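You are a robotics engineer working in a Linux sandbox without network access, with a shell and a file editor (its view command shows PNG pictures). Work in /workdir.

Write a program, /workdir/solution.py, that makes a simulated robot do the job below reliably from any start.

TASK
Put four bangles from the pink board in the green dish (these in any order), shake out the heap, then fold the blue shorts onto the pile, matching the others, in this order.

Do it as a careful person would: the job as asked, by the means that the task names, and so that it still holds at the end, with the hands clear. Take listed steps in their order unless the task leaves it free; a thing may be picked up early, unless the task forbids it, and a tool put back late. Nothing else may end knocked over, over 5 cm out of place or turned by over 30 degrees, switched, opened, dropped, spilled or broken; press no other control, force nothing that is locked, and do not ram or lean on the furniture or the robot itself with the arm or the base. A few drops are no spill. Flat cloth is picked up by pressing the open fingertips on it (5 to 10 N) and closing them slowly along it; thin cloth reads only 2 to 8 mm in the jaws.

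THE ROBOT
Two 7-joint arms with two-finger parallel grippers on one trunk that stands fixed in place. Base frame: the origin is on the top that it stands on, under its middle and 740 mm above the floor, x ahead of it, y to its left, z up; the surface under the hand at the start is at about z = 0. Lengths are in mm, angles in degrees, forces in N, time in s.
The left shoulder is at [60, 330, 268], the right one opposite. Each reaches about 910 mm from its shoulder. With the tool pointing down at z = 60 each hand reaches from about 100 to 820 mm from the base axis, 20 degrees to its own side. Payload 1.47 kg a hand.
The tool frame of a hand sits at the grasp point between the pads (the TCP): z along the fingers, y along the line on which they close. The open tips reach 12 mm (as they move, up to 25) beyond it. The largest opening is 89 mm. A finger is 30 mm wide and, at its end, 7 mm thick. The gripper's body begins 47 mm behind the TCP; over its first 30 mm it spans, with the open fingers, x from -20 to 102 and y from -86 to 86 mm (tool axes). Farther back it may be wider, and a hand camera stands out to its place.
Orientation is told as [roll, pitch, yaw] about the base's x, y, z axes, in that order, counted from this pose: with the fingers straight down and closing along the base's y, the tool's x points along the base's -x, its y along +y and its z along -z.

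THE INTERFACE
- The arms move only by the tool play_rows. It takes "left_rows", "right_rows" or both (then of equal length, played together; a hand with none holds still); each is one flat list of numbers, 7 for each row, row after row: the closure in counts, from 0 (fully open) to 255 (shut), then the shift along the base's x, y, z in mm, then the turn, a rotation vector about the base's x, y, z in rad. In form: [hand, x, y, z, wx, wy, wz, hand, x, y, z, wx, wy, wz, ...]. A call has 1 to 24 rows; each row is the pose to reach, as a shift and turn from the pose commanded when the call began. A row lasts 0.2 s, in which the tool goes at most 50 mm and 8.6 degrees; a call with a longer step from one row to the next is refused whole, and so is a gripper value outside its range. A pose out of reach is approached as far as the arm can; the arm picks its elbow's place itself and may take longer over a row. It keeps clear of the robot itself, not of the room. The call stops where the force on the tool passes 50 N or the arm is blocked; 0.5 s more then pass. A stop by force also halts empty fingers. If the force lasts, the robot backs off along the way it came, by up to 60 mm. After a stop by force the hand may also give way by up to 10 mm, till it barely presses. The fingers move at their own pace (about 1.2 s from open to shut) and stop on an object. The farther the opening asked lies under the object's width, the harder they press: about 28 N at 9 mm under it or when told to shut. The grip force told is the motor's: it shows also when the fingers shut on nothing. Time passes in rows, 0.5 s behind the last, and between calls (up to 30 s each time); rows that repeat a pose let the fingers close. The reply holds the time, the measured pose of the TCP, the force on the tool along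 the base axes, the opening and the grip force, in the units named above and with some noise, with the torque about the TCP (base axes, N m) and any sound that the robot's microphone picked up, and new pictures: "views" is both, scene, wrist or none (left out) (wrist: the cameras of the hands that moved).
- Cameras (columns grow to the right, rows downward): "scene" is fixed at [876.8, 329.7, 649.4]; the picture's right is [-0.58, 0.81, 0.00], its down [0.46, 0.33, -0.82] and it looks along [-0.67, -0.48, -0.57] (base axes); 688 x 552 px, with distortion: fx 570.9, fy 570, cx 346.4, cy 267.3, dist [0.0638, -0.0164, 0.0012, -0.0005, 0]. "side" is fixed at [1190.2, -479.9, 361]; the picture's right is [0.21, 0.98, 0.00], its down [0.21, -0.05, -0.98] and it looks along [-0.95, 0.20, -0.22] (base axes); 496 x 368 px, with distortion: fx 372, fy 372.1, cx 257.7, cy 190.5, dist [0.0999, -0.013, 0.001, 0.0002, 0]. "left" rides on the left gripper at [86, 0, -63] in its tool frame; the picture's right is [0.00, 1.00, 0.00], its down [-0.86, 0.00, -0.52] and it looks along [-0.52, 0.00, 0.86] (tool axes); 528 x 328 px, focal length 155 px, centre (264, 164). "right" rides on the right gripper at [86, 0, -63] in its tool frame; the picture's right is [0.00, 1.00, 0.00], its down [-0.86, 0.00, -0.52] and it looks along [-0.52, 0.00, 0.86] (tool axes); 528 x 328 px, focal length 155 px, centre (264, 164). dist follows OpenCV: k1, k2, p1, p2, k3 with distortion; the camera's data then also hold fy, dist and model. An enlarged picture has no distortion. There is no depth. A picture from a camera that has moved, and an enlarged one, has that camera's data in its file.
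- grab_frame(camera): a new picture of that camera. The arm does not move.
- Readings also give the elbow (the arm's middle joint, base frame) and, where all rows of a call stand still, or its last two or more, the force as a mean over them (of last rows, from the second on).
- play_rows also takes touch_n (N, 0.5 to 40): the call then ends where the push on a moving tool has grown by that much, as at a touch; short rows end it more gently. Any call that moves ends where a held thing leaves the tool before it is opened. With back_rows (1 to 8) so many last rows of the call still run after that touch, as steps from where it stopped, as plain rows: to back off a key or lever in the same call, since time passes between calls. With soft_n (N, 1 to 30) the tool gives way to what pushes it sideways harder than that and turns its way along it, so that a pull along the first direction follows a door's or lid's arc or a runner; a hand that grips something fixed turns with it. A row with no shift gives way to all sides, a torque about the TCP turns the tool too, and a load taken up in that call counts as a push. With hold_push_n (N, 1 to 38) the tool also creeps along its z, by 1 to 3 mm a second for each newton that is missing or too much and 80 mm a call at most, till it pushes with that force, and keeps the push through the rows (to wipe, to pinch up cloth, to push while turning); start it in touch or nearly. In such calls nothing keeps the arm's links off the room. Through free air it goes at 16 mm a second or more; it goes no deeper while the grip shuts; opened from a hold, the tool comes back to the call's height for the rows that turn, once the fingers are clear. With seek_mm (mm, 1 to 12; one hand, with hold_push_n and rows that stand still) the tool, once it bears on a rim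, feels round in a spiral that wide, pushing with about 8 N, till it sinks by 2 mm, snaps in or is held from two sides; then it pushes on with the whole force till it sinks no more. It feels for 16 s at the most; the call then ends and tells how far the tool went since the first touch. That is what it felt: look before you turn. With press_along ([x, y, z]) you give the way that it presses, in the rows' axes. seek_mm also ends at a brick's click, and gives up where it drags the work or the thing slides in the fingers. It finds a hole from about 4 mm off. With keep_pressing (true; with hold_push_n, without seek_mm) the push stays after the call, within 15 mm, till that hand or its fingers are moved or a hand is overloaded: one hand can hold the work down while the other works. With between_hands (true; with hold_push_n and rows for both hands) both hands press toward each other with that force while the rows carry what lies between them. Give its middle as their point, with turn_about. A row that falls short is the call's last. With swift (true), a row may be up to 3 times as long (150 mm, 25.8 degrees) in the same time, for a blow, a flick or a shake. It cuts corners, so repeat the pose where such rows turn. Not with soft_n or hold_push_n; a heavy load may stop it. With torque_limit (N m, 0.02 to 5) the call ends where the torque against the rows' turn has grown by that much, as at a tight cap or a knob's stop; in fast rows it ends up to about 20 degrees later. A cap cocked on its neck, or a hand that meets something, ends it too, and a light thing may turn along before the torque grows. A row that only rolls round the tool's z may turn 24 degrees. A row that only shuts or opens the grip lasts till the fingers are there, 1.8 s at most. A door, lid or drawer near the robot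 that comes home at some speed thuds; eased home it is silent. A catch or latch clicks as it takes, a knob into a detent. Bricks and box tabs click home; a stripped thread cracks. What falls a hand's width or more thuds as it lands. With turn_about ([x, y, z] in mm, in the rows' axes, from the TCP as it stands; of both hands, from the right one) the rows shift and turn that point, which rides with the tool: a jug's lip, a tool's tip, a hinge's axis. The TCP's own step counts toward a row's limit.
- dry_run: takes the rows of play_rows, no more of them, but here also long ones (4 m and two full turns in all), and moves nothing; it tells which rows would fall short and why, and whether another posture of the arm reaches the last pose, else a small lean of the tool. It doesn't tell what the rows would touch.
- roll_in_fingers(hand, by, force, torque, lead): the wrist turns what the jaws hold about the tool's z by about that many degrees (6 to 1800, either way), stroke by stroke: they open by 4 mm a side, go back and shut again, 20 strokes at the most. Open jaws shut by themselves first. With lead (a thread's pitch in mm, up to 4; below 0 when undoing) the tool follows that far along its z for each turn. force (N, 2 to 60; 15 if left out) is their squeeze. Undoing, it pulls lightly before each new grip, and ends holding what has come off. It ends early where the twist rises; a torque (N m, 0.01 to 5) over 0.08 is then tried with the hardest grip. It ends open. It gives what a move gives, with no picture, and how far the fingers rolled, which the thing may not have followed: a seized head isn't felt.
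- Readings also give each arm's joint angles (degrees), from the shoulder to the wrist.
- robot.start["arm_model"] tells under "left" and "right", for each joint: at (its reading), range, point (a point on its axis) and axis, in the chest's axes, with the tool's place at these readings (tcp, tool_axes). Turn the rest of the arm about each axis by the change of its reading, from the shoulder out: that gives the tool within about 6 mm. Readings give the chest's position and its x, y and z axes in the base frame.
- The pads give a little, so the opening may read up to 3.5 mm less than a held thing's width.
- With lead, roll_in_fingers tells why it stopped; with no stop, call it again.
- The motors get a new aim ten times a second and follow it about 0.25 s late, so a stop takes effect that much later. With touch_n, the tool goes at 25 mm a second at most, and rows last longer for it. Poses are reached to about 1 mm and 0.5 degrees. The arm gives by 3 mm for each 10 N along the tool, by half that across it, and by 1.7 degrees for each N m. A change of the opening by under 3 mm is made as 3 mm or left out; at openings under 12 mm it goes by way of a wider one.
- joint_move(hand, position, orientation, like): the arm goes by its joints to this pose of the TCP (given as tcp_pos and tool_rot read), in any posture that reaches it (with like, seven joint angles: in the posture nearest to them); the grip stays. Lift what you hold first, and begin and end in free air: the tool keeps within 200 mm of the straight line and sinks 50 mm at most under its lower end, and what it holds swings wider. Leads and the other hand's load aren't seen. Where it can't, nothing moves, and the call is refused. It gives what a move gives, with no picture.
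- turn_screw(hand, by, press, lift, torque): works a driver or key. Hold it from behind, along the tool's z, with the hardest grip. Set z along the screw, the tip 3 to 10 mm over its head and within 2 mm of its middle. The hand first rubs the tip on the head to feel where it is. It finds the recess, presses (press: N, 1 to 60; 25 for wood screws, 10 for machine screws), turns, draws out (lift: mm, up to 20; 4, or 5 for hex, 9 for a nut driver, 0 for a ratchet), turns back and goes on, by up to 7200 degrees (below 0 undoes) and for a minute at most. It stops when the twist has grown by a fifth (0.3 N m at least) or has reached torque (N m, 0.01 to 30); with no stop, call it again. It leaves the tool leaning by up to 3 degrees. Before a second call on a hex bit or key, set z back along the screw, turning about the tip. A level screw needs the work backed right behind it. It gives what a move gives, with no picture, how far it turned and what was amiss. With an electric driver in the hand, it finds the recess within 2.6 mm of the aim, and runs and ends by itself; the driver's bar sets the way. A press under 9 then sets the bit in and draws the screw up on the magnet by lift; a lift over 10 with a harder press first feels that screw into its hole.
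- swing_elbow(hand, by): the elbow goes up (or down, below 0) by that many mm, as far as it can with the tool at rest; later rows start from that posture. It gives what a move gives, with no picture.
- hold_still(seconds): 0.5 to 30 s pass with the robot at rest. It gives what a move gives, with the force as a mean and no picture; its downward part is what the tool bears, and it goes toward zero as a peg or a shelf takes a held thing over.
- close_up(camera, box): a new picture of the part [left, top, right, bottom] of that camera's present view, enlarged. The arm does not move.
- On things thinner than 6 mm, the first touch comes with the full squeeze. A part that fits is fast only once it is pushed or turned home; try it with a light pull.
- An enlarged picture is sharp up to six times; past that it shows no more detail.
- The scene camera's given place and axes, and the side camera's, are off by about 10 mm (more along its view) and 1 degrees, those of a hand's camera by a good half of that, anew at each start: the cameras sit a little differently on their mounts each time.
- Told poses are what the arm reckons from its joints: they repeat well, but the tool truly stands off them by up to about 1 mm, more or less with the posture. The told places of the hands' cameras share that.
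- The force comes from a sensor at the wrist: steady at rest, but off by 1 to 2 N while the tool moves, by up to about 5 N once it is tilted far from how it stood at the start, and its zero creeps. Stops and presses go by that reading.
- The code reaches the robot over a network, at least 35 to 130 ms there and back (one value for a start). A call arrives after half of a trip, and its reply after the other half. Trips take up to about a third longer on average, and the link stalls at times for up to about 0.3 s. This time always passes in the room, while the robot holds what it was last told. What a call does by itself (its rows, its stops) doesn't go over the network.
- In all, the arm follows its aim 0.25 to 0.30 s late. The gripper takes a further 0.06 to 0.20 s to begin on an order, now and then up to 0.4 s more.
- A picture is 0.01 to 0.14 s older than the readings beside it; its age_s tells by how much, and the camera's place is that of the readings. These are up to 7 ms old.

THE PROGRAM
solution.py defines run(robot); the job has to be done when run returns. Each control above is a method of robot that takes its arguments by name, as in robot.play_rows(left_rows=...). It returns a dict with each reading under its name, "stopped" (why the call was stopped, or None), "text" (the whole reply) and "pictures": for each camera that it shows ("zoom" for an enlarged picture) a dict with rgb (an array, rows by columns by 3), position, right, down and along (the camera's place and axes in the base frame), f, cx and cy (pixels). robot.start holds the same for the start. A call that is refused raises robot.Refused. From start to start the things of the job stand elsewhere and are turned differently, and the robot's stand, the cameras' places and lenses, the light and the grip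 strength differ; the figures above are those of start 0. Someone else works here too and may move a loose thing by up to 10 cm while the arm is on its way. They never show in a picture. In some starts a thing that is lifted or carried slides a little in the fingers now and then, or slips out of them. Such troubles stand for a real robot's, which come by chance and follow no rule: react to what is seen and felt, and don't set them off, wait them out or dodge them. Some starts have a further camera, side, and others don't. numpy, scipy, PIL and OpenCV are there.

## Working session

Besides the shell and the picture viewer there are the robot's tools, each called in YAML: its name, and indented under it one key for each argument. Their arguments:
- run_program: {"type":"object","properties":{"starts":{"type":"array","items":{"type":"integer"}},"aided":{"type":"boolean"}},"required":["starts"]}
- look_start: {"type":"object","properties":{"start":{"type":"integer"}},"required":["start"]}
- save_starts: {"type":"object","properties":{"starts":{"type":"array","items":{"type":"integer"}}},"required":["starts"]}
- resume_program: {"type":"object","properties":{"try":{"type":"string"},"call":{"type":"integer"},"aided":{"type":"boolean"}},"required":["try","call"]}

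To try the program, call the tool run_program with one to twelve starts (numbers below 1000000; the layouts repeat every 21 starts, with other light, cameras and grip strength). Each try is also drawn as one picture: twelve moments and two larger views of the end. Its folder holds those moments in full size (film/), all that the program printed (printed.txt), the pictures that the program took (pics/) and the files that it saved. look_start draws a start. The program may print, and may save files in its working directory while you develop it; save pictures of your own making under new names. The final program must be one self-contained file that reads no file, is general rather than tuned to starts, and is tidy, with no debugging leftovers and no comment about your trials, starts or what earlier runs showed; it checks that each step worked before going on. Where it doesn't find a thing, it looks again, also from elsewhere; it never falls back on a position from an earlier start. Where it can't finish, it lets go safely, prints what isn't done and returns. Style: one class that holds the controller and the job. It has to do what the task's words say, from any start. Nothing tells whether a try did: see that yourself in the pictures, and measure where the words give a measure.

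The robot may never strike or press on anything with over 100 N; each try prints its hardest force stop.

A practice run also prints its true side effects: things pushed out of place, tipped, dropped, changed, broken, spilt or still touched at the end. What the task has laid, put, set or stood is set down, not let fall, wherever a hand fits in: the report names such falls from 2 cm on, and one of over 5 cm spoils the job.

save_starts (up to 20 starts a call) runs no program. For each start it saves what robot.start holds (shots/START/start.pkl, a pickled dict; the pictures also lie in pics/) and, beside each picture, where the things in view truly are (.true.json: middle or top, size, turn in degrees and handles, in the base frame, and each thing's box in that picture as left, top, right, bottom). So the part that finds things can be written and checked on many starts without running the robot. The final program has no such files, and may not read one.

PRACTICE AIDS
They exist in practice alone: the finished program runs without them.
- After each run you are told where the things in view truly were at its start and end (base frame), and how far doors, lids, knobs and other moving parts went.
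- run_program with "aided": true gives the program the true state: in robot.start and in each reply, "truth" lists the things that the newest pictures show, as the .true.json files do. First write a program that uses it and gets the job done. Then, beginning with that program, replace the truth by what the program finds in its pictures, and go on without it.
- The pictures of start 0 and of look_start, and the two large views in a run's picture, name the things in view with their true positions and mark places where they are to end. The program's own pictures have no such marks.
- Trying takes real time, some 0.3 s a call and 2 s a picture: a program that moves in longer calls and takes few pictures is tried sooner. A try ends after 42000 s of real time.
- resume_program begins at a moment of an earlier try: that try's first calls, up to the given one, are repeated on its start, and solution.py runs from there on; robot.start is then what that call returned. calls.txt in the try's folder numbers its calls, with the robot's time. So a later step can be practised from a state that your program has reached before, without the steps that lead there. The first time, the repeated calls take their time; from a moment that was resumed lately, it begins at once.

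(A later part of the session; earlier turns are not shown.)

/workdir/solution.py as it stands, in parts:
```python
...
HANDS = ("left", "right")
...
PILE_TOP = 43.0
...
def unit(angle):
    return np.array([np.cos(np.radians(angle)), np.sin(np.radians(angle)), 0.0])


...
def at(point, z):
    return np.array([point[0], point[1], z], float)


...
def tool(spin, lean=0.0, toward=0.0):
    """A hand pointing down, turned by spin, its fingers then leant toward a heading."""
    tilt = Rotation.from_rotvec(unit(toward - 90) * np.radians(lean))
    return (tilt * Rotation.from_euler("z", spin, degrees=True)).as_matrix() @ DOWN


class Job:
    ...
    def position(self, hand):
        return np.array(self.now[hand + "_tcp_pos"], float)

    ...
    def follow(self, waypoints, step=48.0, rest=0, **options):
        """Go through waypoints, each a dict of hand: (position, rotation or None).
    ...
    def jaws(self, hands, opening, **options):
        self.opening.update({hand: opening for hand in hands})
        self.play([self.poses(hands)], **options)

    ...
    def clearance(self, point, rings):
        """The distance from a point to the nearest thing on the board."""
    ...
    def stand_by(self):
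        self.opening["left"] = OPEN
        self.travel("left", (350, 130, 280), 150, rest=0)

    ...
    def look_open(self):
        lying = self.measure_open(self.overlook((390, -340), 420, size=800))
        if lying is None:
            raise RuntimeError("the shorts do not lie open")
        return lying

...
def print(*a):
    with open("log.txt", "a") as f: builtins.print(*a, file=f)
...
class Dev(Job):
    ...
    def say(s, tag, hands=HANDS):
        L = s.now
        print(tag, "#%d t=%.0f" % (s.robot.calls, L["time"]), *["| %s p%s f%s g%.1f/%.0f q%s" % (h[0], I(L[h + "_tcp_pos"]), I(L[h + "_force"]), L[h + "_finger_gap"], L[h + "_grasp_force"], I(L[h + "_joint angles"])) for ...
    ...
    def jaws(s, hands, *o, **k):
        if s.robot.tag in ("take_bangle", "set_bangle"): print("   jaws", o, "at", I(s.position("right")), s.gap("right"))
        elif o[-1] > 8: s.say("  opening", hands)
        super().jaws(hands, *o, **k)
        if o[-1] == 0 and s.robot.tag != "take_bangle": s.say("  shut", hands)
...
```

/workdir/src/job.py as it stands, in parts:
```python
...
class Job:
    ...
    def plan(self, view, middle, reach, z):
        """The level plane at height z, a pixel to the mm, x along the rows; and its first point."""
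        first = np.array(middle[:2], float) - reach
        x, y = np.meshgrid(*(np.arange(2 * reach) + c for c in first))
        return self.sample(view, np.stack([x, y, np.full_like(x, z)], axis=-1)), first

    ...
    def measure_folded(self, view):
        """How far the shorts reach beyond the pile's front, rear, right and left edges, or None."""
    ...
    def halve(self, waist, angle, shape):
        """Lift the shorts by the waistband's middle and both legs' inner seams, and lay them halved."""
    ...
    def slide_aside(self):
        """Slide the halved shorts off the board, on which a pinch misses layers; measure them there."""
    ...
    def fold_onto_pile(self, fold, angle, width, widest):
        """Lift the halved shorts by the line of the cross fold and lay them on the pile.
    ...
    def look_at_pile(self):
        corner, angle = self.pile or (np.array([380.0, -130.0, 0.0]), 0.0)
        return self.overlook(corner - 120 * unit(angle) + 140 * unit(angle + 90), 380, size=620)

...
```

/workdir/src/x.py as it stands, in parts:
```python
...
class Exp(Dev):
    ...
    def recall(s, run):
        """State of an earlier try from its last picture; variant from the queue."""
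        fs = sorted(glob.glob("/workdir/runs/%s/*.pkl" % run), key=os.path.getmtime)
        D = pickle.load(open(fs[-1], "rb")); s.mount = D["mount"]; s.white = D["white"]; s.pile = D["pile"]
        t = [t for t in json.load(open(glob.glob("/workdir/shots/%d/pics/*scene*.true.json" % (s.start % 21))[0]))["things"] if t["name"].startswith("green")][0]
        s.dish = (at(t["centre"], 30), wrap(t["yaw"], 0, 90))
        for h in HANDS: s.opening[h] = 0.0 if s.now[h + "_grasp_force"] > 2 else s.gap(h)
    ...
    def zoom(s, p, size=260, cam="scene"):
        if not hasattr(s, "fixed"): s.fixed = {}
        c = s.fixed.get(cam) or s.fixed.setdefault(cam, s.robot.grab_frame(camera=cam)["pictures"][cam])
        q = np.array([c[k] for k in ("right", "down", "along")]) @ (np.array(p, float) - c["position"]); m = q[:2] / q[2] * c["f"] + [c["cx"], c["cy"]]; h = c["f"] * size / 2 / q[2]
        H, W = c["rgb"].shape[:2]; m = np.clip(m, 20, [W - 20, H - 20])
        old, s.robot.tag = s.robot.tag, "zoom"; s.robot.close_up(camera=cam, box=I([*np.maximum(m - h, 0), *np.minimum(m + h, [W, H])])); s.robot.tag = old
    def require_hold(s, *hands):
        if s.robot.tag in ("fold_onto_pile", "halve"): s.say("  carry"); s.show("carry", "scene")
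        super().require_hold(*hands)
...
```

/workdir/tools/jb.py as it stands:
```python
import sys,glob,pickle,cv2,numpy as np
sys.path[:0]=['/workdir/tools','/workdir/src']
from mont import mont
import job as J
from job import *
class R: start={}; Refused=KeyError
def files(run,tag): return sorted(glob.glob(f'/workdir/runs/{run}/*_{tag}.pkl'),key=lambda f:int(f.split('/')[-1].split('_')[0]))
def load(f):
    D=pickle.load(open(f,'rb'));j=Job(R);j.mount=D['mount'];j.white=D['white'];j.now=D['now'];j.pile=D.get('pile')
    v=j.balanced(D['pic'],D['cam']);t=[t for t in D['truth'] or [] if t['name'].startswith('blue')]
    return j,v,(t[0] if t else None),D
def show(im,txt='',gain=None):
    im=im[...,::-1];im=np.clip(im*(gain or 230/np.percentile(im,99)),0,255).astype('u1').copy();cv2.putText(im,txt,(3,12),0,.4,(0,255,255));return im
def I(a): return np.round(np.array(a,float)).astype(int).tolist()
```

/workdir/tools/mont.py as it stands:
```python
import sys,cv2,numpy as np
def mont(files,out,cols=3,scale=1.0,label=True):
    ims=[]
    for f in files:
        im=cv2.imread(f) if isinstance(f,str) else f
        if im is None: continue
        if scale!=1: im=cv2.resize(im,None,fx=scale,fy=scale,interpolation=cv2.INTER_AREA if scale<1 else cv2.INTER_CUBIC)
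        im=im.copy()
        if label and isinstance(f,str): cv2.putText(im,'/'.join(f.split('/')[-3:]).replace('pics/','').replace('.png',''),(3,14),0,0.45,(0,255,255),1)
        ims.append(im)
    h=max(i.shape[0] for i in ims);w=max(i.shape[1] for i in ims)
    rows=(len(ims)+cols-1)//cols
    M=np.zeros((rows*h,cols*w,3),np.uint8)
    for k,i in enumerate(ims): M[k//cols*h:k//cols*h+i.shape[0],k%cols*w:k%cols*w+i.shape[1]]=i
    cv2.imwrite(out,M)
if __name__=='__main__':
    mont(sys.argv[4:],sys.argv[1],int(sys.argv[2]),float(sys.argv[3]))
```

View /workdir/tmp/a.png

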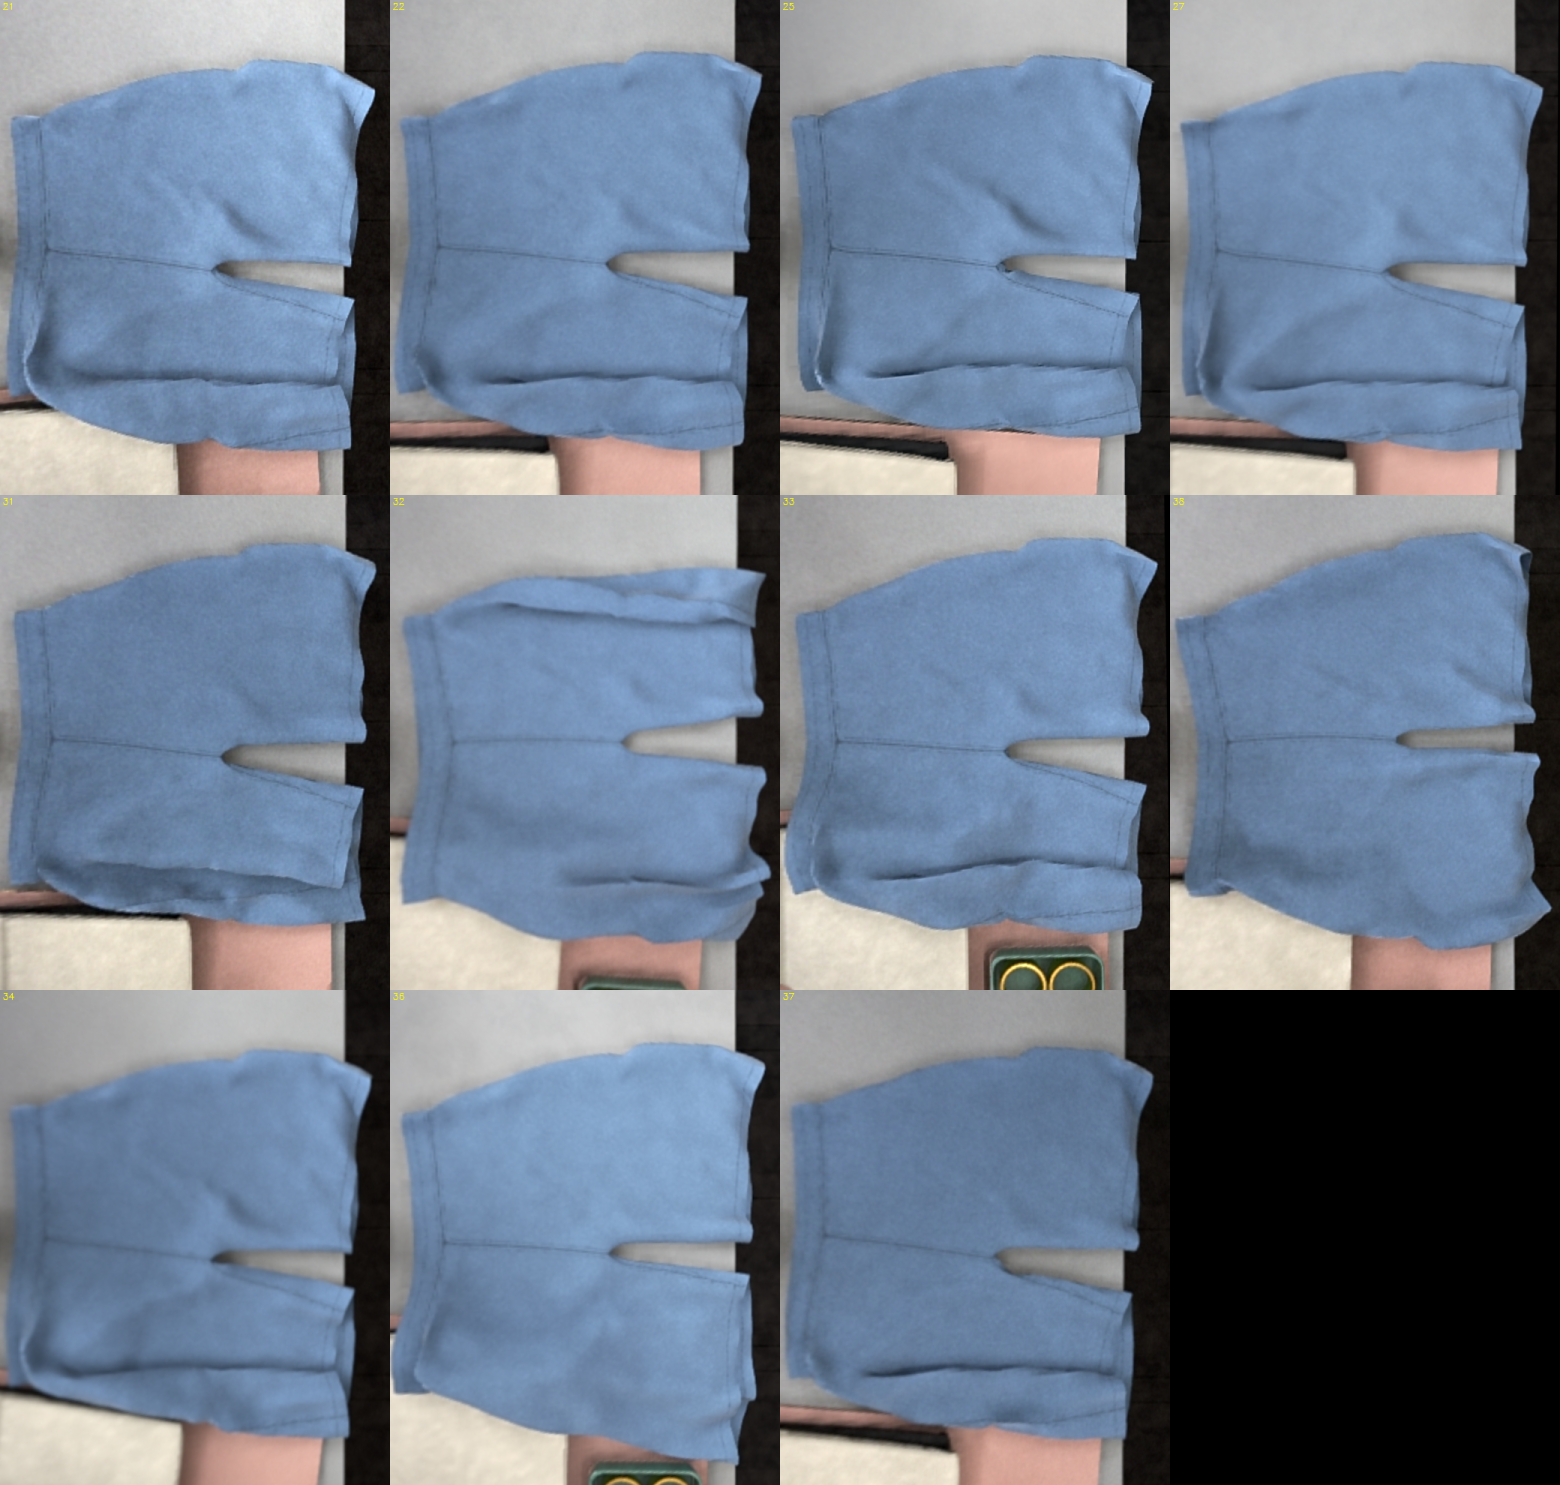

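```bash
cd /workdir; grep -h "stretch_and_shake #" runs/052_start{21,22,25,27,33,34,37,32}/log.txt | cut -c1-200; cat tools/mk.sh; ls runs | tail -1
cp src/x0.py src/x.py; cat >> src/x.py <<'E'
        s.recall("052_start%d" % s.start)
        V = {53: (45, 0, 57), 54: (45, 0, 78), 55: (60, 0, 65), 56: (30, 0, 75)}
        s.var = V[s.n]; print("variant", s.var)
        s.robot.tag = "lay"; s.lay_open(); s.say("laid"); s.look_open()
    def lay_open(self):
        angle = np.clip((self.dish[0][1] - 50) / 7, -7, -2)
        span = self.span() - 4
        end = np.array([188.0, -488.0, 0.0])
        def left(p, w, a): return Rotation.from_euler("yz", [-p, w], degrees=True).as_matrix() @ tool(90, 90 - a, -90)
        def line(ahead, z, turned, l, right):
            middle = at(end + ahead * unit(angle) + span / 2 * unit(angle + 90), z)
            across = span / 2 * unit(turned + 90)
            return {"left": (middle + across, l), "right": (middle - across, tool(*right))}
        p, w, a = self.var
        out = left(p, w, a), (180, 35, -20)
        self.follow([line(462, 500, 0, *out)], step=40, rest=2)
        self.say("out"); self.zoom((640, -320, 300), 650); self.zoom((640, -320, 300), 650, "side") if 0 else 0
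        self.require_hold(*HANDS)
        last = line(0, 42, angle, left(20, angle, 75), (180 + angle, 15, 165))
        if self.clearance(last["left"][0], []) < 45:
            last["left"][0][2] += PILE_TOP
        self.follow([line(482, 200, 0, *out), line(255, 130, angle, left(p, w + angle, a), (185, 10, 0))], step=40)
        self.say("mid"); self.zoom((520, -320, 50), 600)
        self.follow([last], step=40)
        self.say("end"); self.zoom((300, -200, 30), 350)
        self.require_hold(*HANDS)
        self.jaws(HANDS, 50.0)
        self.follow([{"left": (self.position("left") + [10, 45, 130], None),
                      "right": (self.position("right") + [50, -20, 150], None)}])
        self.stand_by()
E
sh tools/mk.sh; python -c "import ast;ast.parse(open('solution.py').read())"
```

```text
stretch_and_shake #124 t=184 | l p[419, -281, 528] f[-1, -1, -2] g6.0/22 q[46, 24, 9, 57, 28, 60, -43] | r p[420, -601, 531] f[1, 4, -1] g6.9/12 q[-66, -23, 19, 99, 16, 74, -47]
stretch_and_shake #124 t=178 | l p[419, -282, 528] f[0, -5, -3] g6.4/19 q[46, 25, 9, 56, 28, 60, -42] | r p[420, -598, 531] f[0, 6, -1] g7.2/13 q[-60, -22, 14, 98, 14, 74, -45]
stretch_and_shake #135 t=183 | l p[419, -281, 529] f[0, -4, -2] g5.3/28 q[50, 24, 2, 56, 32, 61, -44] | r p[421, -601, 530] f[0, 4, -1] g7.9/15 q[-74, -23, 24, 98, 20, 76, -50]
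stretch_and_shake #130 t=192 | l p[419, -281, 529] f[0, -3, -2] g6.1/21 q[46, 25, 9, 56, 28, 60, -42] | r p[420, -612, 531] f[0, 3, -1] g4.3/28 q[-78, -23, 26, 97, 21, 75, -51]
stretch_and_shake #144 t=219 | l p[419, -281, 529] f[0, -2, -1] g5.1/28 q[46, 24, 9, 56, 28, 60, -42] | r p[420, -589, 530] f[0, 2, -1] g6.7/15 q[-49, -22, 8, 100, 8, 73, -41]
stretch_and_shake #150 t=198 | l p[421, -280, 529] f[0, -3, -2] g5.9/22 q[45, 25, 10, 56, 27, 60, -42] | r p[420, -601, 530] f[0, 2, -1] g5.9/28 q[-25, -21, -10, 99, -1, 72, -35]
stretch_and_shake #122 t=164 | l p[420, -282, 529] f[-1, -3, -4] g7.5/11 q[48, 25, 6, 56, 30, 60, -44] | r p[421, -601, 531] f[-1, 4, -2] g6.0/28 q[-66, -22, 18, 98, 16, 75, -47]
stretch_and_shake #120 t=155 | l p[420, -283, 528] f[1, -5, -2] g3.1/28 q[46, 25, 9, 57, 28, 59, -43] | r p[420, -611, 530] f[0, 6, -1] g6.8/15 q[-48, -20, 6, 98, 9, 73, -43]
#!/bin/sh
cd /workdir; cat src/job.py src/dev.py src/x.py > solution.py; python3 -c "import solution"
052_start38
```

resume_program:
  try: "052_start22"
  call: 124

```text
start 22: the program ran to its end; ended at 198 s after 15 calls; force stops 0; side effects: none; picture: runs/054_start22/film.png
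truly, at the start (base frame, mm): bangle middle [553.0, -103.0, 13.0], turned 87.0 degrees; keep dish top [471.0, 159.0, 10.0], turned 89.0 degrees; bangle middle [424.0, -61.0, 15.0], turned -91.0 degrees; bangle middle [507.0, 18.0, 15.0], turned -91.0 degrees; bangle middle [421.0, 22.0, 15.0], turned -91.0 degrees; blue denim shorts middle [241.0, -706.0, 33.0], its own corners (two of the hem, then the upper outer ends) [[173.0, -774.0, 1.0], [288.0, -748.0, 1.0], [290.0, -682.0, 3.0], [114.0, -652.0, 6.0]], the middle of its top edge [272.0, -606.0, 1.0], 24% lying open; green dish middle [471.0, 159.0, 19.0], turned 89.0 degrees; pink board middle [318.0, 71.0, 3.0], turned 89.0 degrees; folded cream shorts middle [232.0, 80.0, 34.0], turned 90.0 degrees; folded black shorts middle [242.0, 81.0, 15.0], turned 88.0 degrees
truly, at the end (base frame, mm): bangle middle [504.0, 191.0, 19.0], turned -92.0 degrees; keep dish top [471.0, 159.0, 10.0], turned 89.0 degrees; bangle middle [441.0, 191.0, 19.0], turned -106.0 degrees; bangle middle [503.0, 129.0, 19.0], turned -43.0 degrees; bangle middle [440.0, 130.0, 19.0], turned 81.0 degrees; blue denim shorts middle [387.0, -322.0, 6.0], its own corners (two of the hem, then the upper outer ends) [[626.0, -563.0, 25.0], [608.0, -109.0, 11.0], [165.0, -148.0, 21.0], [169.0, -499.0, 8.0]], the middle of its top edge [166.0, -322.0, 2.0], 87% lying open; folded cream shorts middle [232.0, 80.0, 34.0], turned 90.0 degrees; pink board middle [318.0, 71.0, 3.0], turned 89.0 degrees; green dish middle [471.0, 159.0, 19.0], turned 89.0 degrees; folded black shorts middle [242.0, 81.0, 15.0], turned 88.0 degrees; yellow small plug middle [341.0, 395.0, 6.0], turned 90.0 degrees; yellow lead middle [459.0, 425.0, 2.0]; yellow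 wide plug middle [340.0, 455.0, 6.0], turned 90.0 degrees
truly, parts that move: pink mailer front wall turns from 90 (shut) to 0 (open) degrees: 0 at the start, 0 to 0 on the way, 0 at the end
```

resume_program:
  try: "052_start22"
  call: 124

```text
start 22: the program ran to its end; ended at 201 s after 15 calls; force stops 0; side effects: none; picture: runs/055_start22/film.png
truly, at the start (base frame, mm): bangle middle [553.0, -103.0, 13.0], turned 87.0 degrees; keep dish top [471.0, 159.0, 10.0], turned 89.0 degrees; bangle middle [424.0, -61.0, 15.0], turned -91.0 degrees; bangle middle [507.0, 18.0, 15.0], turned -91.0 degrees; bangle middle [421.0, 22.0, 15.0], turned -91.0 degrees; blue denim shorts middle [241.0, -706.0, 33.0], its own corners (two of the hem, then the upper outer ends) [[173.0, -774.0, 1.0], [288.0, -748.0, 1.0], [290.0, -682.0, 3.0], [114.0, -652.0, 6.0]], the middle of its top edge [272.0, -606.0, 1.0], 24% lying open; green dish middle [471.0, 159.0, 19.0], turned 89.0 degrees; pink board middle [318.0, 71.0, 3.0], turned 89.0 degrees; folded cream shorts middle [232.0, 80.0, 34.0], turned 90.0 degrees; folded black shorts middle [242.0, 81.0, 15.0], turned 88.0 degrees
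truly, at the end (base frame, mm): bangle middle [504.0, 191.0, 19.0], turned -92.0 degrees; keep dish top [471.0, 159.0, 10.0], turned 89.0 degrees; bangle middle [441.0, 191.0, 19.0], turned -106.0 degrees; bangle middle [503.0, 129.0, 19.0], turned -43.0 degrees; bangle middle [440.0, 130.0, 19.0], turned 81.0 degrees; blue denim shorts middle [389.0, -321.0, 6.0], its own corners (two of the hem, then the upper outer ends) [[625.0, -563.0, 25.0], [613.0, -94.0, 19.0], [167.0, -146.0, 21.0], [169.0, -497.0, 8.0]], the middle of its top edge [168.0, -320.0, 2.0], 87% lying open; folded cream shorts middle [232.0, 80.0, 34.0], turned 90.0 degrees; pink board middle [318.0, 71.0, 3.0], turned 89.0 degrees; green dish middle [471.0, 159.0, 19.0], turned 89.0 degrees; folded black shorts middle [242.0, 81.0, 15.0], turned 88.0 degrees; yellow small plug middle [341.0, 395.0, 6.0], turned 90.0 degrees; yellow lead middle [459.0, 425.0, 2.0]; yellow wide plug middle [340.0, 455.0, 6.0], turned 90.0 degrees
truly, parts that move: pink mailer front wall turns from 90 (shut) to 0 (open) degrees: 0 at the start, 0 to 0 on the way, 0 at the end
```

resume_program:
  try: "052_start22"
  call: 124

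```text
start 22: the program ran to its end; ended at 197 s after 15 calls; force stops 0; side effects: none; picture: runs/056_start22/film.png
truly, at the start (base frame, mm): bangle middle [553.0, -103.0, 13.0], turned 87.0 degrees; keep dish top [471.0, 159.0, 10.0], turned 89.0 degrees; bangle middle [424.0, -61.0, 15.0], turned -91.0 degrees; bangle middle [507.0, 18.0, 15.0], turned -91.0 degrees; bangle middle [421.0, 22.0, 15.0], turned -91.0 degrees; blue denim shorts middle [241.0, -706.0, 33.0], its own corners (two of the hem, then the upper outer ends) [[173.0, -774.0, 1.0], [288.0, -748.0, 1.0], [290.0, -682.0, 3.0], [114.0, -652.0, 6.0]], the middle of its top edge [272.0, -606.0, 1.0], 24% lying open; green dish middle [471.0, 159.0, 19.0], turned 89.0 degrees; pink board middle [318.0, 71.0, 3.0], turned 89.0 degrees; folded cream shorts middle [232.0, 80.0, 34.0], turned 90.0 degrees; folded black shorts middle [242.0, 81.0, 15.0], turned 88.0 degrees
truly, at the end (base frame, mm): bangle middle [504.0, 191.0, 19.0], turned -92.0 degrees; keep dish top [471.0, 159.0, 10.0], turned 89.0 degrees; bangle middle [441.0, 191.0, 19.0], turned -106.0 degrees; bangle middle [503.0, 129.0, 19.0], turned -43.0 degrees; bangle middle [440.0, 130.0, 19.0], turned 81.0 degrees; blue denim shorts middle [386.0, -321.0, 6.0], its own corners (two of the hem, then the upper outer ends) [[624.0, -563.0, 26.0], [602.0, -58.0, 16.0], [164.0, -148.0, 20.0], [168.0, -499.0, 8.0]], the middle of its top edge [166.0, -321.0, 2.0], 88% lying open; folded cream shorts middle [232.0, 80.0, 34.0], turned 90.0 degrees; pink board middle [318.0, 71.0, 3.0], turned 89.0 degrees; green dish middle [471.0, 159.0, 19.0], turned 89.0 degrees; folded black shorts middle [242.0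, 81.0, 15.0], turned 88.0 degrees; yellow small plug middle [341.0, 395.0, 6.0], turned 90.0 degrees; yellow lead middle [459.0, 425.0, 2.0]; yellow wide plug middle [340.0, 455.0, 6.0], turned 90.0 degrees
truly, parts that move: pink mailer front wall turns from 90 (shut) to 0 (open) degrees: 0 at the start, 0 to 0 on the way, 0 at the end
```

resume_program:
  try: "052_start22"
  call: 124

```text
start 22: the program ran to its end; ended at 178 s after 0 calls; force stops 0; side effects: denim shorts is still touched; picture: runs/057_start22/film.png
truly, at the start (base frame, mm): bangle middle [553.0, -103.0, 13.0], turned 87.0 degrees; keep dish top [471.0, 159.0, 10.0], turned 89.0 degrees; bangle middle [424.0, -61.0, 15.0], turned -91.0 degrees; bangle middle [507.0, 18.0, 15.0], turned -91.0 degrees; bangle middle [421.0, 22.0, 15.0], turned -91.0 degrees; blue denim shorts middle [241.0, -706.0, 33.0], its own corners (two of the hem, then the upper outer ends) [[173.0, -774.0, 1.0], [288.0, -748.0, 1.0], [290.0, -682.0, 3.0], [114.0, -652.0, 6.0]], the middle of its top edge [272.0, -606.0, 1.0], 24% lying open; green dish middle [471.0, 159.0, 19.0], turned 89.0 degrees; pink board middle [318.0, 71.0, 3.0], turned 89.0 degrees; folded cream shorts middle [232.0, 80.0, 34.0], turned 90.0 degrees; folded black shorts middle [242.0, 81.0, 15.0], turned 88.0 degrees
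truly, at the end (base frame, mm): bangle middle [504.0, 191.0, 19.0], turned -92.0 degrees; keep dish top [471.0, 159.0, 10.0], turned 89.0 degrees; bangle middle [441.0, 191.0, 19.0], turned -106.0 degrees; bangle middle [503.0, 129.0, 19.0], turned -43.0 degrees; bangle middle [440.0, 130.0, 19.0], turned 81.0 degrees; blue denim shorts middle [442.0, -436.0, 320.0], its own corners (two of the hem, then the upper outer ends) [[495.0, -627.0, 89.0], [495.0, -262.0, 99.0], [424.0, -260.0, 532.0], [420.0, -605.0, 510.0]], the middle of its top edge [405.0, -441.0, 518.0], 15% lying open
```

```bash
cd /workdir; cat > tools/lay.py <<'E'
import sys;sys.path[:0]=['/workdir/tools']
from jb import *
# lay.py runs...: the zoom pictures and the last view from above, a row for each run
rows=[]
for R in sys.argv[1:]:
    R=glob.glob(f'/workdir/runs/{R}*')[0].split('/')[-1]
    fs=sorted(glob.glob(f'/workdir/runs/{R}/*.pkl'),key=lambda f:int(f.split('/')[-1].split('_')[0]))
    ims=[pickle.load(open(f,'rb'))['pic']['rgb'][...,::-1].copy() for f in files(R,'zoom')]
    ims=[cv2.resize(np.clip(i*(230/np.percentile(i,99)),0,255).astype('u1'),(i.shape[1]*360//i.shape[0],360),interpolation=cv2.INTER_AREA) for i in ims]
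    f=[f for f in fs if pickle.load(open(f,'rb'))['cam']=='right'][-1]
    j,v,t,D=load(f);im,_=j.plan(v,(390,-330),330,8);im=cv2.resize(im[:,80:600],(284,360),interpolation=cv2.INTER_AREA);ims.append(show(im,R))
    rows.append(np.hstack(ims))
W=max(r.shape[1] for r in rows);cv2.imwrite('/workdir/tmp/a.png',np.vstack([np.pad(r,((0,0),(0,W-r.shape[1]),(0,0))) for r in rows]))
E
python tools/lay.py 054 055 056; cut -c1-210 runs/05[456]_start22/log.txt | grep -v "^lay\|opening"
```

```text
variant (45, 0, 78)
out #1 t=179 | l p[511, -245, 518] f[0, 0, -3] g6.4/19 q[48, 44, 1, 21, 10, 76, -42] | r p[538, -554, 515] f[0, 1, -2] g7.2/13 q[-56, -11, 27, 93, 8, 65, -30]
mid #4 t=184 | l p[454, -183, 131] f[0, -1, -3] g6.0/18 q[96, 34, -46, 113, -48, 8, 12] | r p[442, -496, 131] f[2, 2, -1] g7.2/13 q[-63, -9, 39, 145, 19, 34, -44]
end #6 t=186 | l p[198, -176, 41] f[0, 0, -1] g6.0/19 q[102, 23, -26, 132, -34, 10, 17] | r p[188, -489, 42] f[2, 0, 0] g6.8/12 q[-75, -23, 36, 171, 9, 42, -48]
  joint_move left [102, -4, -26, 138, -34, 29, 8] -> [35, -25, -1, 132, 0, 72, 5] None
laid #11 t=194 | l p[350, 129, 280] f[0, -1, 0] g88.8/0 q[35, -24, -1, 132, 0, 72, 5] | r p[238, -509, 191] f[0, 0, 0] g49.2/0 q[-73, -35, 30, 149, 8, 75, -51]
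  joint_move right [-73, -35, 30, 149, 8, 75, -51] -> [-2, -50, 0, 129, 0, 88, -2] None
  open ([168, -339, 0], 6, [[188, 191], [293, 231]])
variant (60, 0, 65)
out #1 t=180 | l p[656, -190, 502] f[-1, -2, -3] g6.0/18 q[54, 31, -17, 64, -13, 25, -52] | r p[655, -505, 499] f[1, 3, -1] g7.2/12 q[-48, 7, 36, 80, -9, 60, -11]
mid #4 t=184 | l p[455, -183, 131] f[0, 0, -3] g6.0/18 q[112, 55, -59, 125, 10, -27, -29] | r p[443, -498, 131] f[2, 1, -1] g7.2/12 q[-63, -9, 38, 145, 17, 34, -43]
end #6 t=188 | l p[198, -176, 41] f[0, 0, -1] g6.0/18 q[124, 30, -43, 133, 16, 7, -22] | r p[188, -488, 42] f[1, 0, 0] g6.8/12 q[-75, -23, 36, 171, 9, 42, -48]
  joint_move left [175, 25, -98, 139, 22, 26, -33] -> [35, -24, -1, 132, 0, 72, 5] None
laid #11 t=197 | l p[350, 130, 280] f[0, 0, 0] g88.8/0 q[35, -24, -1, 132, 0, 72, 5] | r p[238, -508, 191] f[0, 0, 0] g49.2/0 q[-72, -35, 30, 150, 8, 75, -50]
  joint_move right [-72, -35, 30, 150, 8, 75, -50] -> [-2, -50, 0, 128, 0, 88, -2] None
  open ([168, -336, 0], 5, [[188, 190], [290, 238]])
variant (30, 0, 75)
out #1 t=179 | l p[483, -255, 521] f[0, -3, -2] g6.4/19 q[47, 43, 5, 22, 17, 78, -40] | r p[486, -572, 522] f[0, 4, -1] g7.2/13 q[-58, -17, 21, 96, 11, 69, -37]
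mid #4 t=183 | l p[455, -183, 131] f[1, -1, -2] g6.4/19 q[71, 27, -19, 112, -25, 12, -17] | r p[444, -498, 130] f[2, 2, -1] g7.2/13 q[-64, -8, 40, 144, 18, 34, -44]
end #6 t=186 | l p[197, -176, 42] f[0, 0, -1] g6.4/19 q[100, 23, -25, 131, -34, 10, 16] | r p[187, -488, 42] f[1, 0, 0] g6.8/12 q[-75, -24, 36, 171, 10, 42, -49]
  joint_move left [99, -4, -24, 138, -32, 30, 7] -> [35, -24, -1, 132, 0, 72, 4] None
laid #11 t=193 | l p[350, 129, 280] f[0, -1, 0] g88.8/0 q[35, -24, -1, 132, 0, 72, 5] | r p[237, -509, 191] f[1, 0, 0] g49.2/0 q[-73, -36, 30, 150, 9, 75, -51]
  joint_move right [-73, -36, 30, 150, 9, 75, -51] -> [-2, -50, 0, 129, 0, 88, -2] None
  open ([167, -336, 0], 5, [[188, 193], [291, 266]])
```

View /workdir/tmp/a.png

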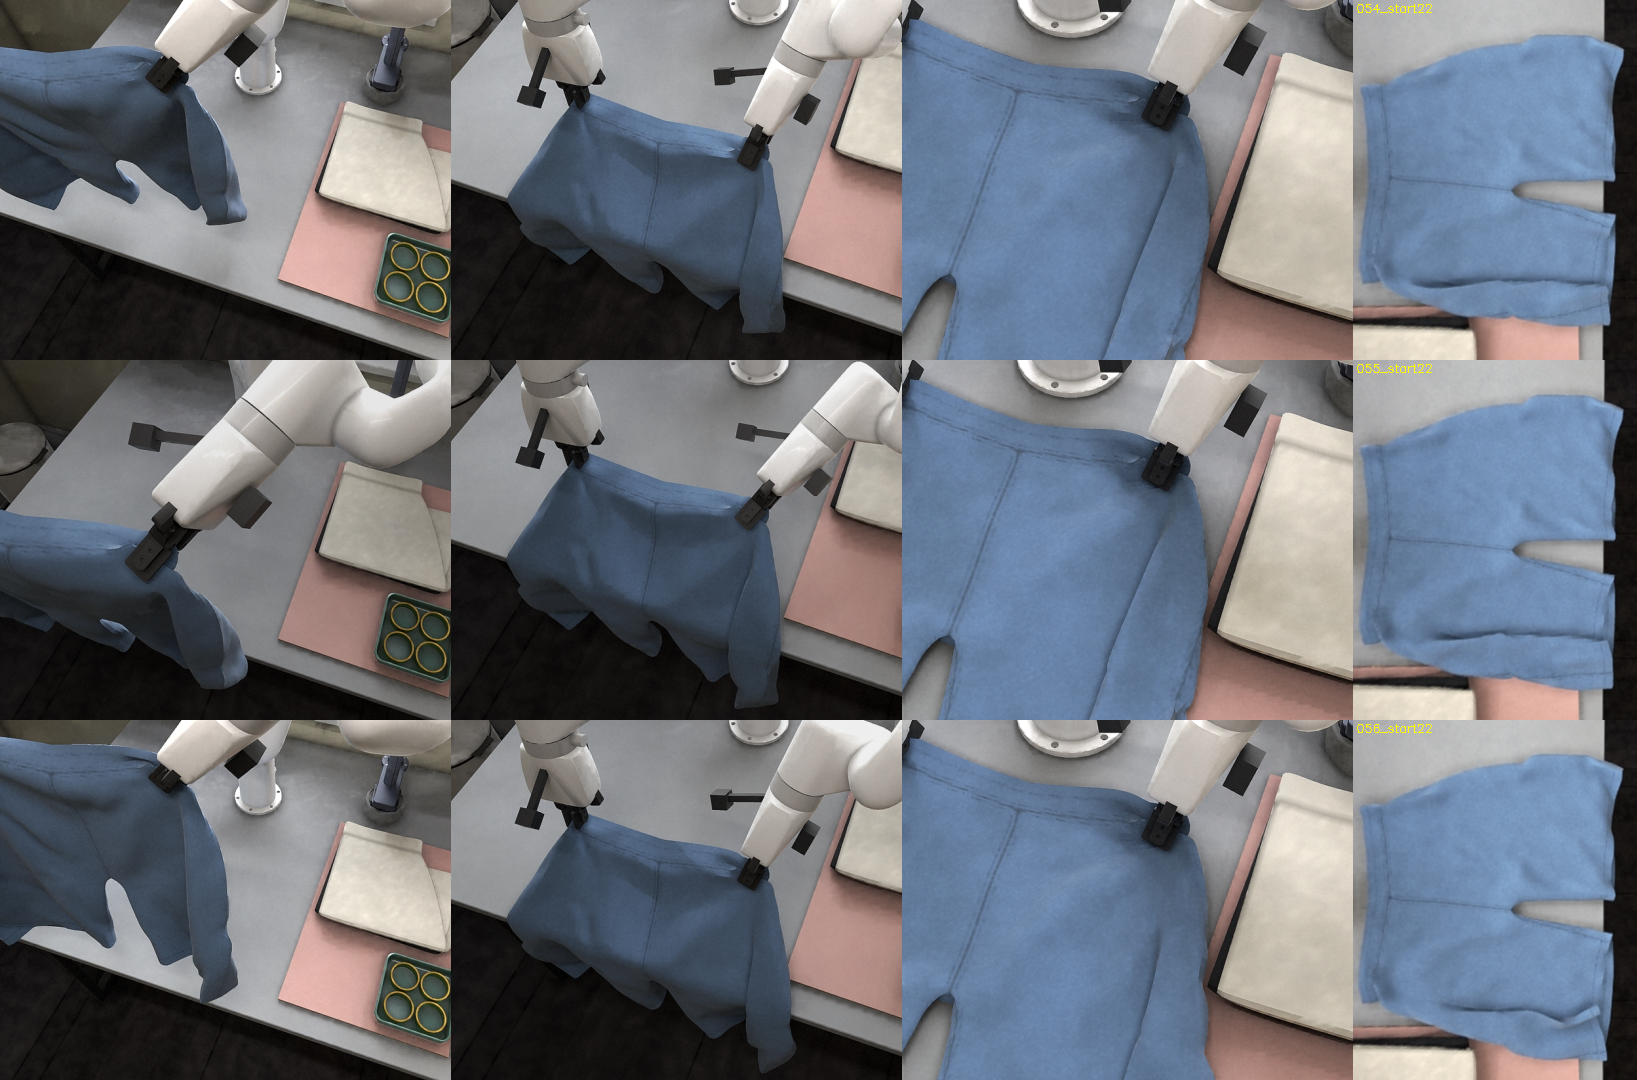

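```bash
cd /workdir; python - <<'E'
s=open('src/x.py').read()
s=s.replace('''V = {53: (45, 0, 57), 54: (45, 0, 78), 55: (60, 0, 65), 56: (30, 0, 75)}''','''V = {58: None, 59: (30, 0, 75, 40), 60: (25, 25, 70, 20), 61: (10, 35, 65, 20)}''')
s=s.replace('''s.robot.tag = "lay"; s.lay_open(); s.say("laid"); s.look_open()''','''s.robot.tag = "lay"; s.lay_open(); s.say("laid"); s.finish()
    def finish(s):
        s.halve(*s.look_open()); h = s.slide_aside(); s.zoom((330, -400, 20), 420); s.fold_onto_pile(*h); s.measure_folded(s.look_at_pile())
        c, a = s.pile; s.zoom(c - 140 * unit(a) + 160 * unit(a + 90), 400)
    def require_hold(s, *hands): Job.require_hold(s, *hands)''')
s=s.replace('''    def lay_open(self):
''','''    def lay_open(self):
        if self.var is None: return Job.lay_open(self)
''')
s=s.replace("p, w, a = self.var","p, w, a, pe = self.var").replace("line(462, 500, 0, *out)","line(462, 500, 0, left(p + 5, w, 45), out[1])").replace("left(20, angle, 75)","left(pe, angle, 75)")
s=s.replace('''self.zoom((640, -320, 300), 650); self.zoom((640, -320, 300), 650, "side") if 0 else 0''','').replace('''self.say("end"); self.zoom((300, -200, 30), 350)''','self.say("end")')
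open('src/x.py','w').write(s)
E
sh tools/mk.sh
```

```text
(no output)
```

resume_program:
  try: "052_start22"
  call: 124
  aided: true

```text
start 22: the program ran to its end; ended at 323 s after 73 calls; force stops 0; side effects: none; picture: runs/058_start22/film.png
truly, at the start (base frame, mm): bangle middle [553.0, -103.0, 13.0], turned 87.0 degrees; keep dish top [471.0, 159.0, 10.0], turned 89.0 degrees; bangle middle [424.0, -61.0, 15.0], turned -91.0 degrees; bangle middle [507.0, 18.0, 15.0], turned -91.0 degrees; bangle middle [421.0, 22.0, 15.0], turned -91.0 degrees; blue denim shorts middle [241.0, -706.0, 33.0], its own corners (two of the hem, then the upper outer ends) [[173.0, -774.0, 1.0], [288.0, -748.0, 1.0], [290.0, -682.0, 3.0], [114.0, -652.0, 6.0]], the middle of its top edge [272.0, -606.0, 1.0], 24% lying open; green dish middle [471.0, 159.0, 19.0], turned 89.0 degrees; pink board middle [318.0, 71.0, 3.0], turned 89.0 degrees; folded cream shorts middle [232.0, 80.0, 34.0], turned 90.0 degrees; folded black shorts middle [242.0, 81.0, 15.0], turned 88.0 degrees
truly, at the end (base frame, mm): bangle middle [504.0, 191.0, 19.0], turned -92.0 degrees; keep dish top [471.0, 159.0, 10.0], turned 89.0 degrees; bangle middle [441.0, 191.0, 19.0], turned -106.0 degrees; bangle middle [503.0, 129.0, 19.0], turned -43.0 degrees; bangle middle [440.0, 130.0, 19.0], turned 81.0 degrees; blue denim shorts middle [239.0, 60.0, 56.0], its own corners (two of the hem, then the upper outer ends) [[170.0, 229.0, 57.0], [202.0, 184.0, 45.0], [127.0, 118.0, 86.0], [94.0, 91.0, 55.0]], the middle of its top edge [105.0, -53.0, 64.0], 29% lying open; folded cream shorts middle [233.0, 79.0, 34.0], turned 90.0 degrees; folded black shorts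 middle [242.0, 81.0, 15.0], turned 88.0 degrees; yellow small plug middle [341.0, 395.0, 6.0], turned 90.0 degrees; yellow wide plug middle [340.0, 455.0, 6.0], turned 90.0 degrees; pink board middle [318.0, 71.0, 3.0], turned 89.0 degrees; yellow lead middle [459.0, 425.0, 2.0]; white small plug middle [339.0, 509.0, 6.0], turned 90.0 degrees; green dish middle [471.0, 159.0, 19.0], turned 89.0 degrees; white wide plug middle [340.0, 569.0, 6.0], turned 90.0 degrees
truly, parts that move: pink mailer front wall turns from 90 (shut) to 0 (open) degrees: 0 at the start, 0 to 0 on the way, 0 at the end
```

resume_program:
  try: "052_start22"
  call: 124
  aided: true

```text
start 22: the program ran to its end; ended at 357 s after 88 calls; force stops 0; side effects: none; picture: runs/059_start22/film.png
truly, at the start (base frame, mm): bangle middle [553.0, -103.0, 13.0], turned 87.0 degrees; keep dish top [471.0, 159.0, 10.0], turned 89.0 degrees; bangle middle [424.0, -61.0, 15.0], turned -91.0 degrees; bangle middle [507.0, 18.0, 15.0], turned -91.0 degrees; bangle middle [421.0, 22.0, 15.0], turned -91.0 degrees; blue denim shorts middle [241.0, -706.0, 33.0], its own corners (two of the hem, then the upper outer ends) [[173.0, -774.0, 1.0], [288.0, -748.0, 1.0], [290.0, -682.0, 3.0], [114.0, -652.0, 6.0]], the middle of its top edge [272.0, -606.0, 1.0], 24% lying open; green dish middle [471.0, 159.0, 19.0], turned 89.0 degrees; pink board middle [318.0, 71.0, 3.0], turned 89.0 degrees; folded cream shorts middle [232.0, 80.0, 34.0], turned 90.0 degrees; folded black shorts middle [242.0, 81.0, 15.0], turned 88.0 degrees
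truly, at the end (base frame, mm): bangle middle [504.0, 191.0, 19.0], turned -92.0 degrees; keep dish top [471.0, 159.0, 10.0], turned 89.0 degrees; bangle middle [441.0, 191.0, 19.0], turned -106.0 degrees; bangle middle [503.0, 129.0, 19.0], turned -43.0 degrees; bangle middle [440.0, 130.0, 19.0], turned 81.0 degrees; blue denim shorts middle [243.0, 65.0, 56.0], its own corners (two of the hem, then the upper outer ends) [[179.0, 237.0, 60.0], [205.0, 179.0, 45.0], [118.0, 107.0, 86.0], [102.0, 104.0, 56.0]], the middle of its top edge [106.0, -65.0, 60.0], 29% lying open; folded cream shorts middle [232.0, 80.0, 34.0], turned 90.0 degrees; folded black shorts middle [242.0, 81.0, 15.0], turned 88.0 degrees; yellow small plug middle [341.0, 395.0, 6.0], turned 90.0 degrees; yellow wide plug middle [340.0, 455.0, 6.0], turned 90.0 degrees; pink board middle [318.0, 71.0, 3.0], turned 89.0 degrees; yellow lead middle [459.0, 425.0, 2.0]; white small plug middle [339.0, 509.0, 6.0], turned 90.0 degrees; green dish middle [471.0, 159.0, 19.0], turned 89.0 degrees; white wide plug middle [340.0, 569.0, 6.0], turned 90.0 degrees
truly, parts that move: pink mailer front wall turns from 90 (shut) to 0 (open) degrees: 0 at the start, 0 to 0 on the way, 0 at the end
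```

resume_program:
  try: "052_start22"
  call: 124
  aided: true

```text
start 22: the program ran to its end; ended at 344 s after 81 calls; force stops 0; side effects: none; picture: runs/060_start22/film.png
truly, at the start (base frame, mm): bangle middle [553.0, -103.0, 13.0], turned 87.0 degrees; keep dish top [471.0, 159.0, 10.0], turned 89.0 degrees; bangle middle [424.0, -61.0, 15.0], turned -91.0 degrees; bangle middle [507.0, 18.0, 15.0], turned -91.0 degrees; bangle middle [421.0, 22.0, 15.0], turned -91.0 degrees; blue denim shorts middle [241.0, -706.0, 33.0], its own corners (two of the hem, then the upper outer ends) [[173.0, -774.0, 1.0], [288.0, -748.0, 1.0], [290.0, -682.0, 3.0], [114.0, -652.0, 6.0]], the middle of its top edge [272.0, -606.0, 1.0], 24% lying open; green dish middle [471.0, 159.0, 19.0], turned 89.0 degrees; pink board middle [318.0, 71.0, 3.0], turned 89.0 degrees; folded cream shorts middle [232.0, 80.0, 34.0], turned 90.0 degrees; folded black shorts middle [242.0, 81.0, 15.0], turned 88.0 degrees
truly, at the end (base frame, mm): bangle middle [504.0, 191.0, 19.0], turned -92.0 degrees; keep dish top [471.0, 159.0, 10.0], turned 89.0 degrees; bangle middle [441.0, 191.0, 19.0], turned -106.0 degrees; bangle middle [503.0, 129.0, 19.0], turned -43.0 degrees; bangle middle [440.0, 130.0, 19.0], turned 81.0 degrees; blue denim shorts middle [240.0, 58.0, 56.0], its own corners (two of the hem, then the upper outer ends) [[164.0, 201.0, 76.0], [196.0, 192.0, 45.0], [115.0, 113.0, 84.0], [99.0, 84.0, 53.0]], the middle of its top edge [110.0, -60.0, 71.0], 29% lying open; folded cream shorts middle [233.0, 80.0, 34.0], turned 90.0 degrees; folded black shorts middle [242.0, 81.0, 15.0], turned 88.0 degrees; yellow small plug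 middle [341.0, 395.0, 6.0], turned 90.0 degrees; yellow wide plug middle [340.0, 455.0, 6.0], turned 90.0 degrees; pink board middle [318.0, 71.0, 3.0], turned 89.0 degrees; yellow lead middle [459.0, 425.0, 2.0]; white small plug middle [339.0, 509.0, 6.0], turned 90.0 degrees; green dish middle [471.0, 159.0, 19.0], turned 89.0 degrees; white wide plug middle [340.0, 569.0, 6.0], turned 90.0 degrees
truly, parts that move: pink mailer front wall turns from 90 (shut) to 0 (open) degrees: 0 at the start, 0 to 0 on the way, 0 at the end
```

resume_program:
  try: "052_start22"
  call: 124
  aided: true

```text
start 22: the program ran to its end; ended at 335 s after 78 calls; force stops 0; side effects: none; picture: runs/061_start22/film.png
truly, at the start (base frame, mm): bangle middle [553.0, -103.0, 13.0], turned 87.0 degrees; keep dish top [471.0, 159.0, 10.0], turned 89.0 degrees; bangle middle [424.0, -61.0, 15.0], turned -91.0 degrees; bangle middle [507.0, 18.0, 15.0], turned -91.0 degrees; bangle middle [421.0, 22.0, 15.0], turned -91.0 degrees; blue denim shorts middle [241.0, -706.0, 33.0], its own corners (two of the hem, then the upper outer ends) [[173.0, -774.0, 1.0], [288.0, -748.0, 1.0], [290.0, -682.0, 3.0], [114.0, -652.0, 6.0]], the middle of its top edge [272.0, -606.0, 1.0], 24% lying open; green dish middle [471.0, 159.0, 19.0], turned 89.0 degrees; pink board middle [318.0, 71.0, 3.0], turned 89.0 degrees; folded cream shorts middle [232.0, 80.0, 34.0], turned 90.0 degrees; folded black shorts middle [242.0, 81.0, 15.0], turned 88.0 degrees
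truly, at the end (base frame, mm): bangle middle [504.0, 191.0, 19.0], turned -92.0 degrees; keep dish top [471.0, 159.0, 10.0], turned 89.0 degrees; bangle middle [441.0, 191.0, 19.0], turned -106.0 degrees; bangle middle [503.0, 129.0, 19.0], turned -43.0 degrees; bangle middle [440.0, 130.0, 19.0], turned 81.0 degrees; blue denim shorts middle [238.0, 50.0, 58.0], its own corners (two of the hem, then the upper outer ends) [[150.0, 188.0, 82.0], [200.0, 178.0, 45.0], [117.0, 101.0, 86.0], [91.0, 67.0, 55.0]], the middle of its top edge [110.0, -75.0, 67.0], 28% lying open; folded cream shorts middle [232.0, 80.0, 34.0], turned 90.0 degrees; folded black shorts middle [242.0, 81.0, 15.0], turned 88.0 degrees; yellow small plug middle [341.0, 395.0, 6.0], turned 90.0 degrees; yellow wide plug middle [340.0, 455.0, 6.0], turned 90.0 degrees; pink board middle [318.0, 71.0, 3.0], turned 89.0 degrees; yellow lead middle [459.0, 425.0, 2.0]; white small plug middle [339.0, 509.0, 6.0], turned 90.0 degrees; green dish middle [471.0, 159.0, 19.0], turned 89.0 degrees; white wide plug middle [340.0, 569.0, 6.0], turned 90.0 degrees
truly, parts that move: pink mailer front wall turns from 90 (shut) to 0 (open) degrees: 0 at the start, 0 to 0 on the way, 0 at the end
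```

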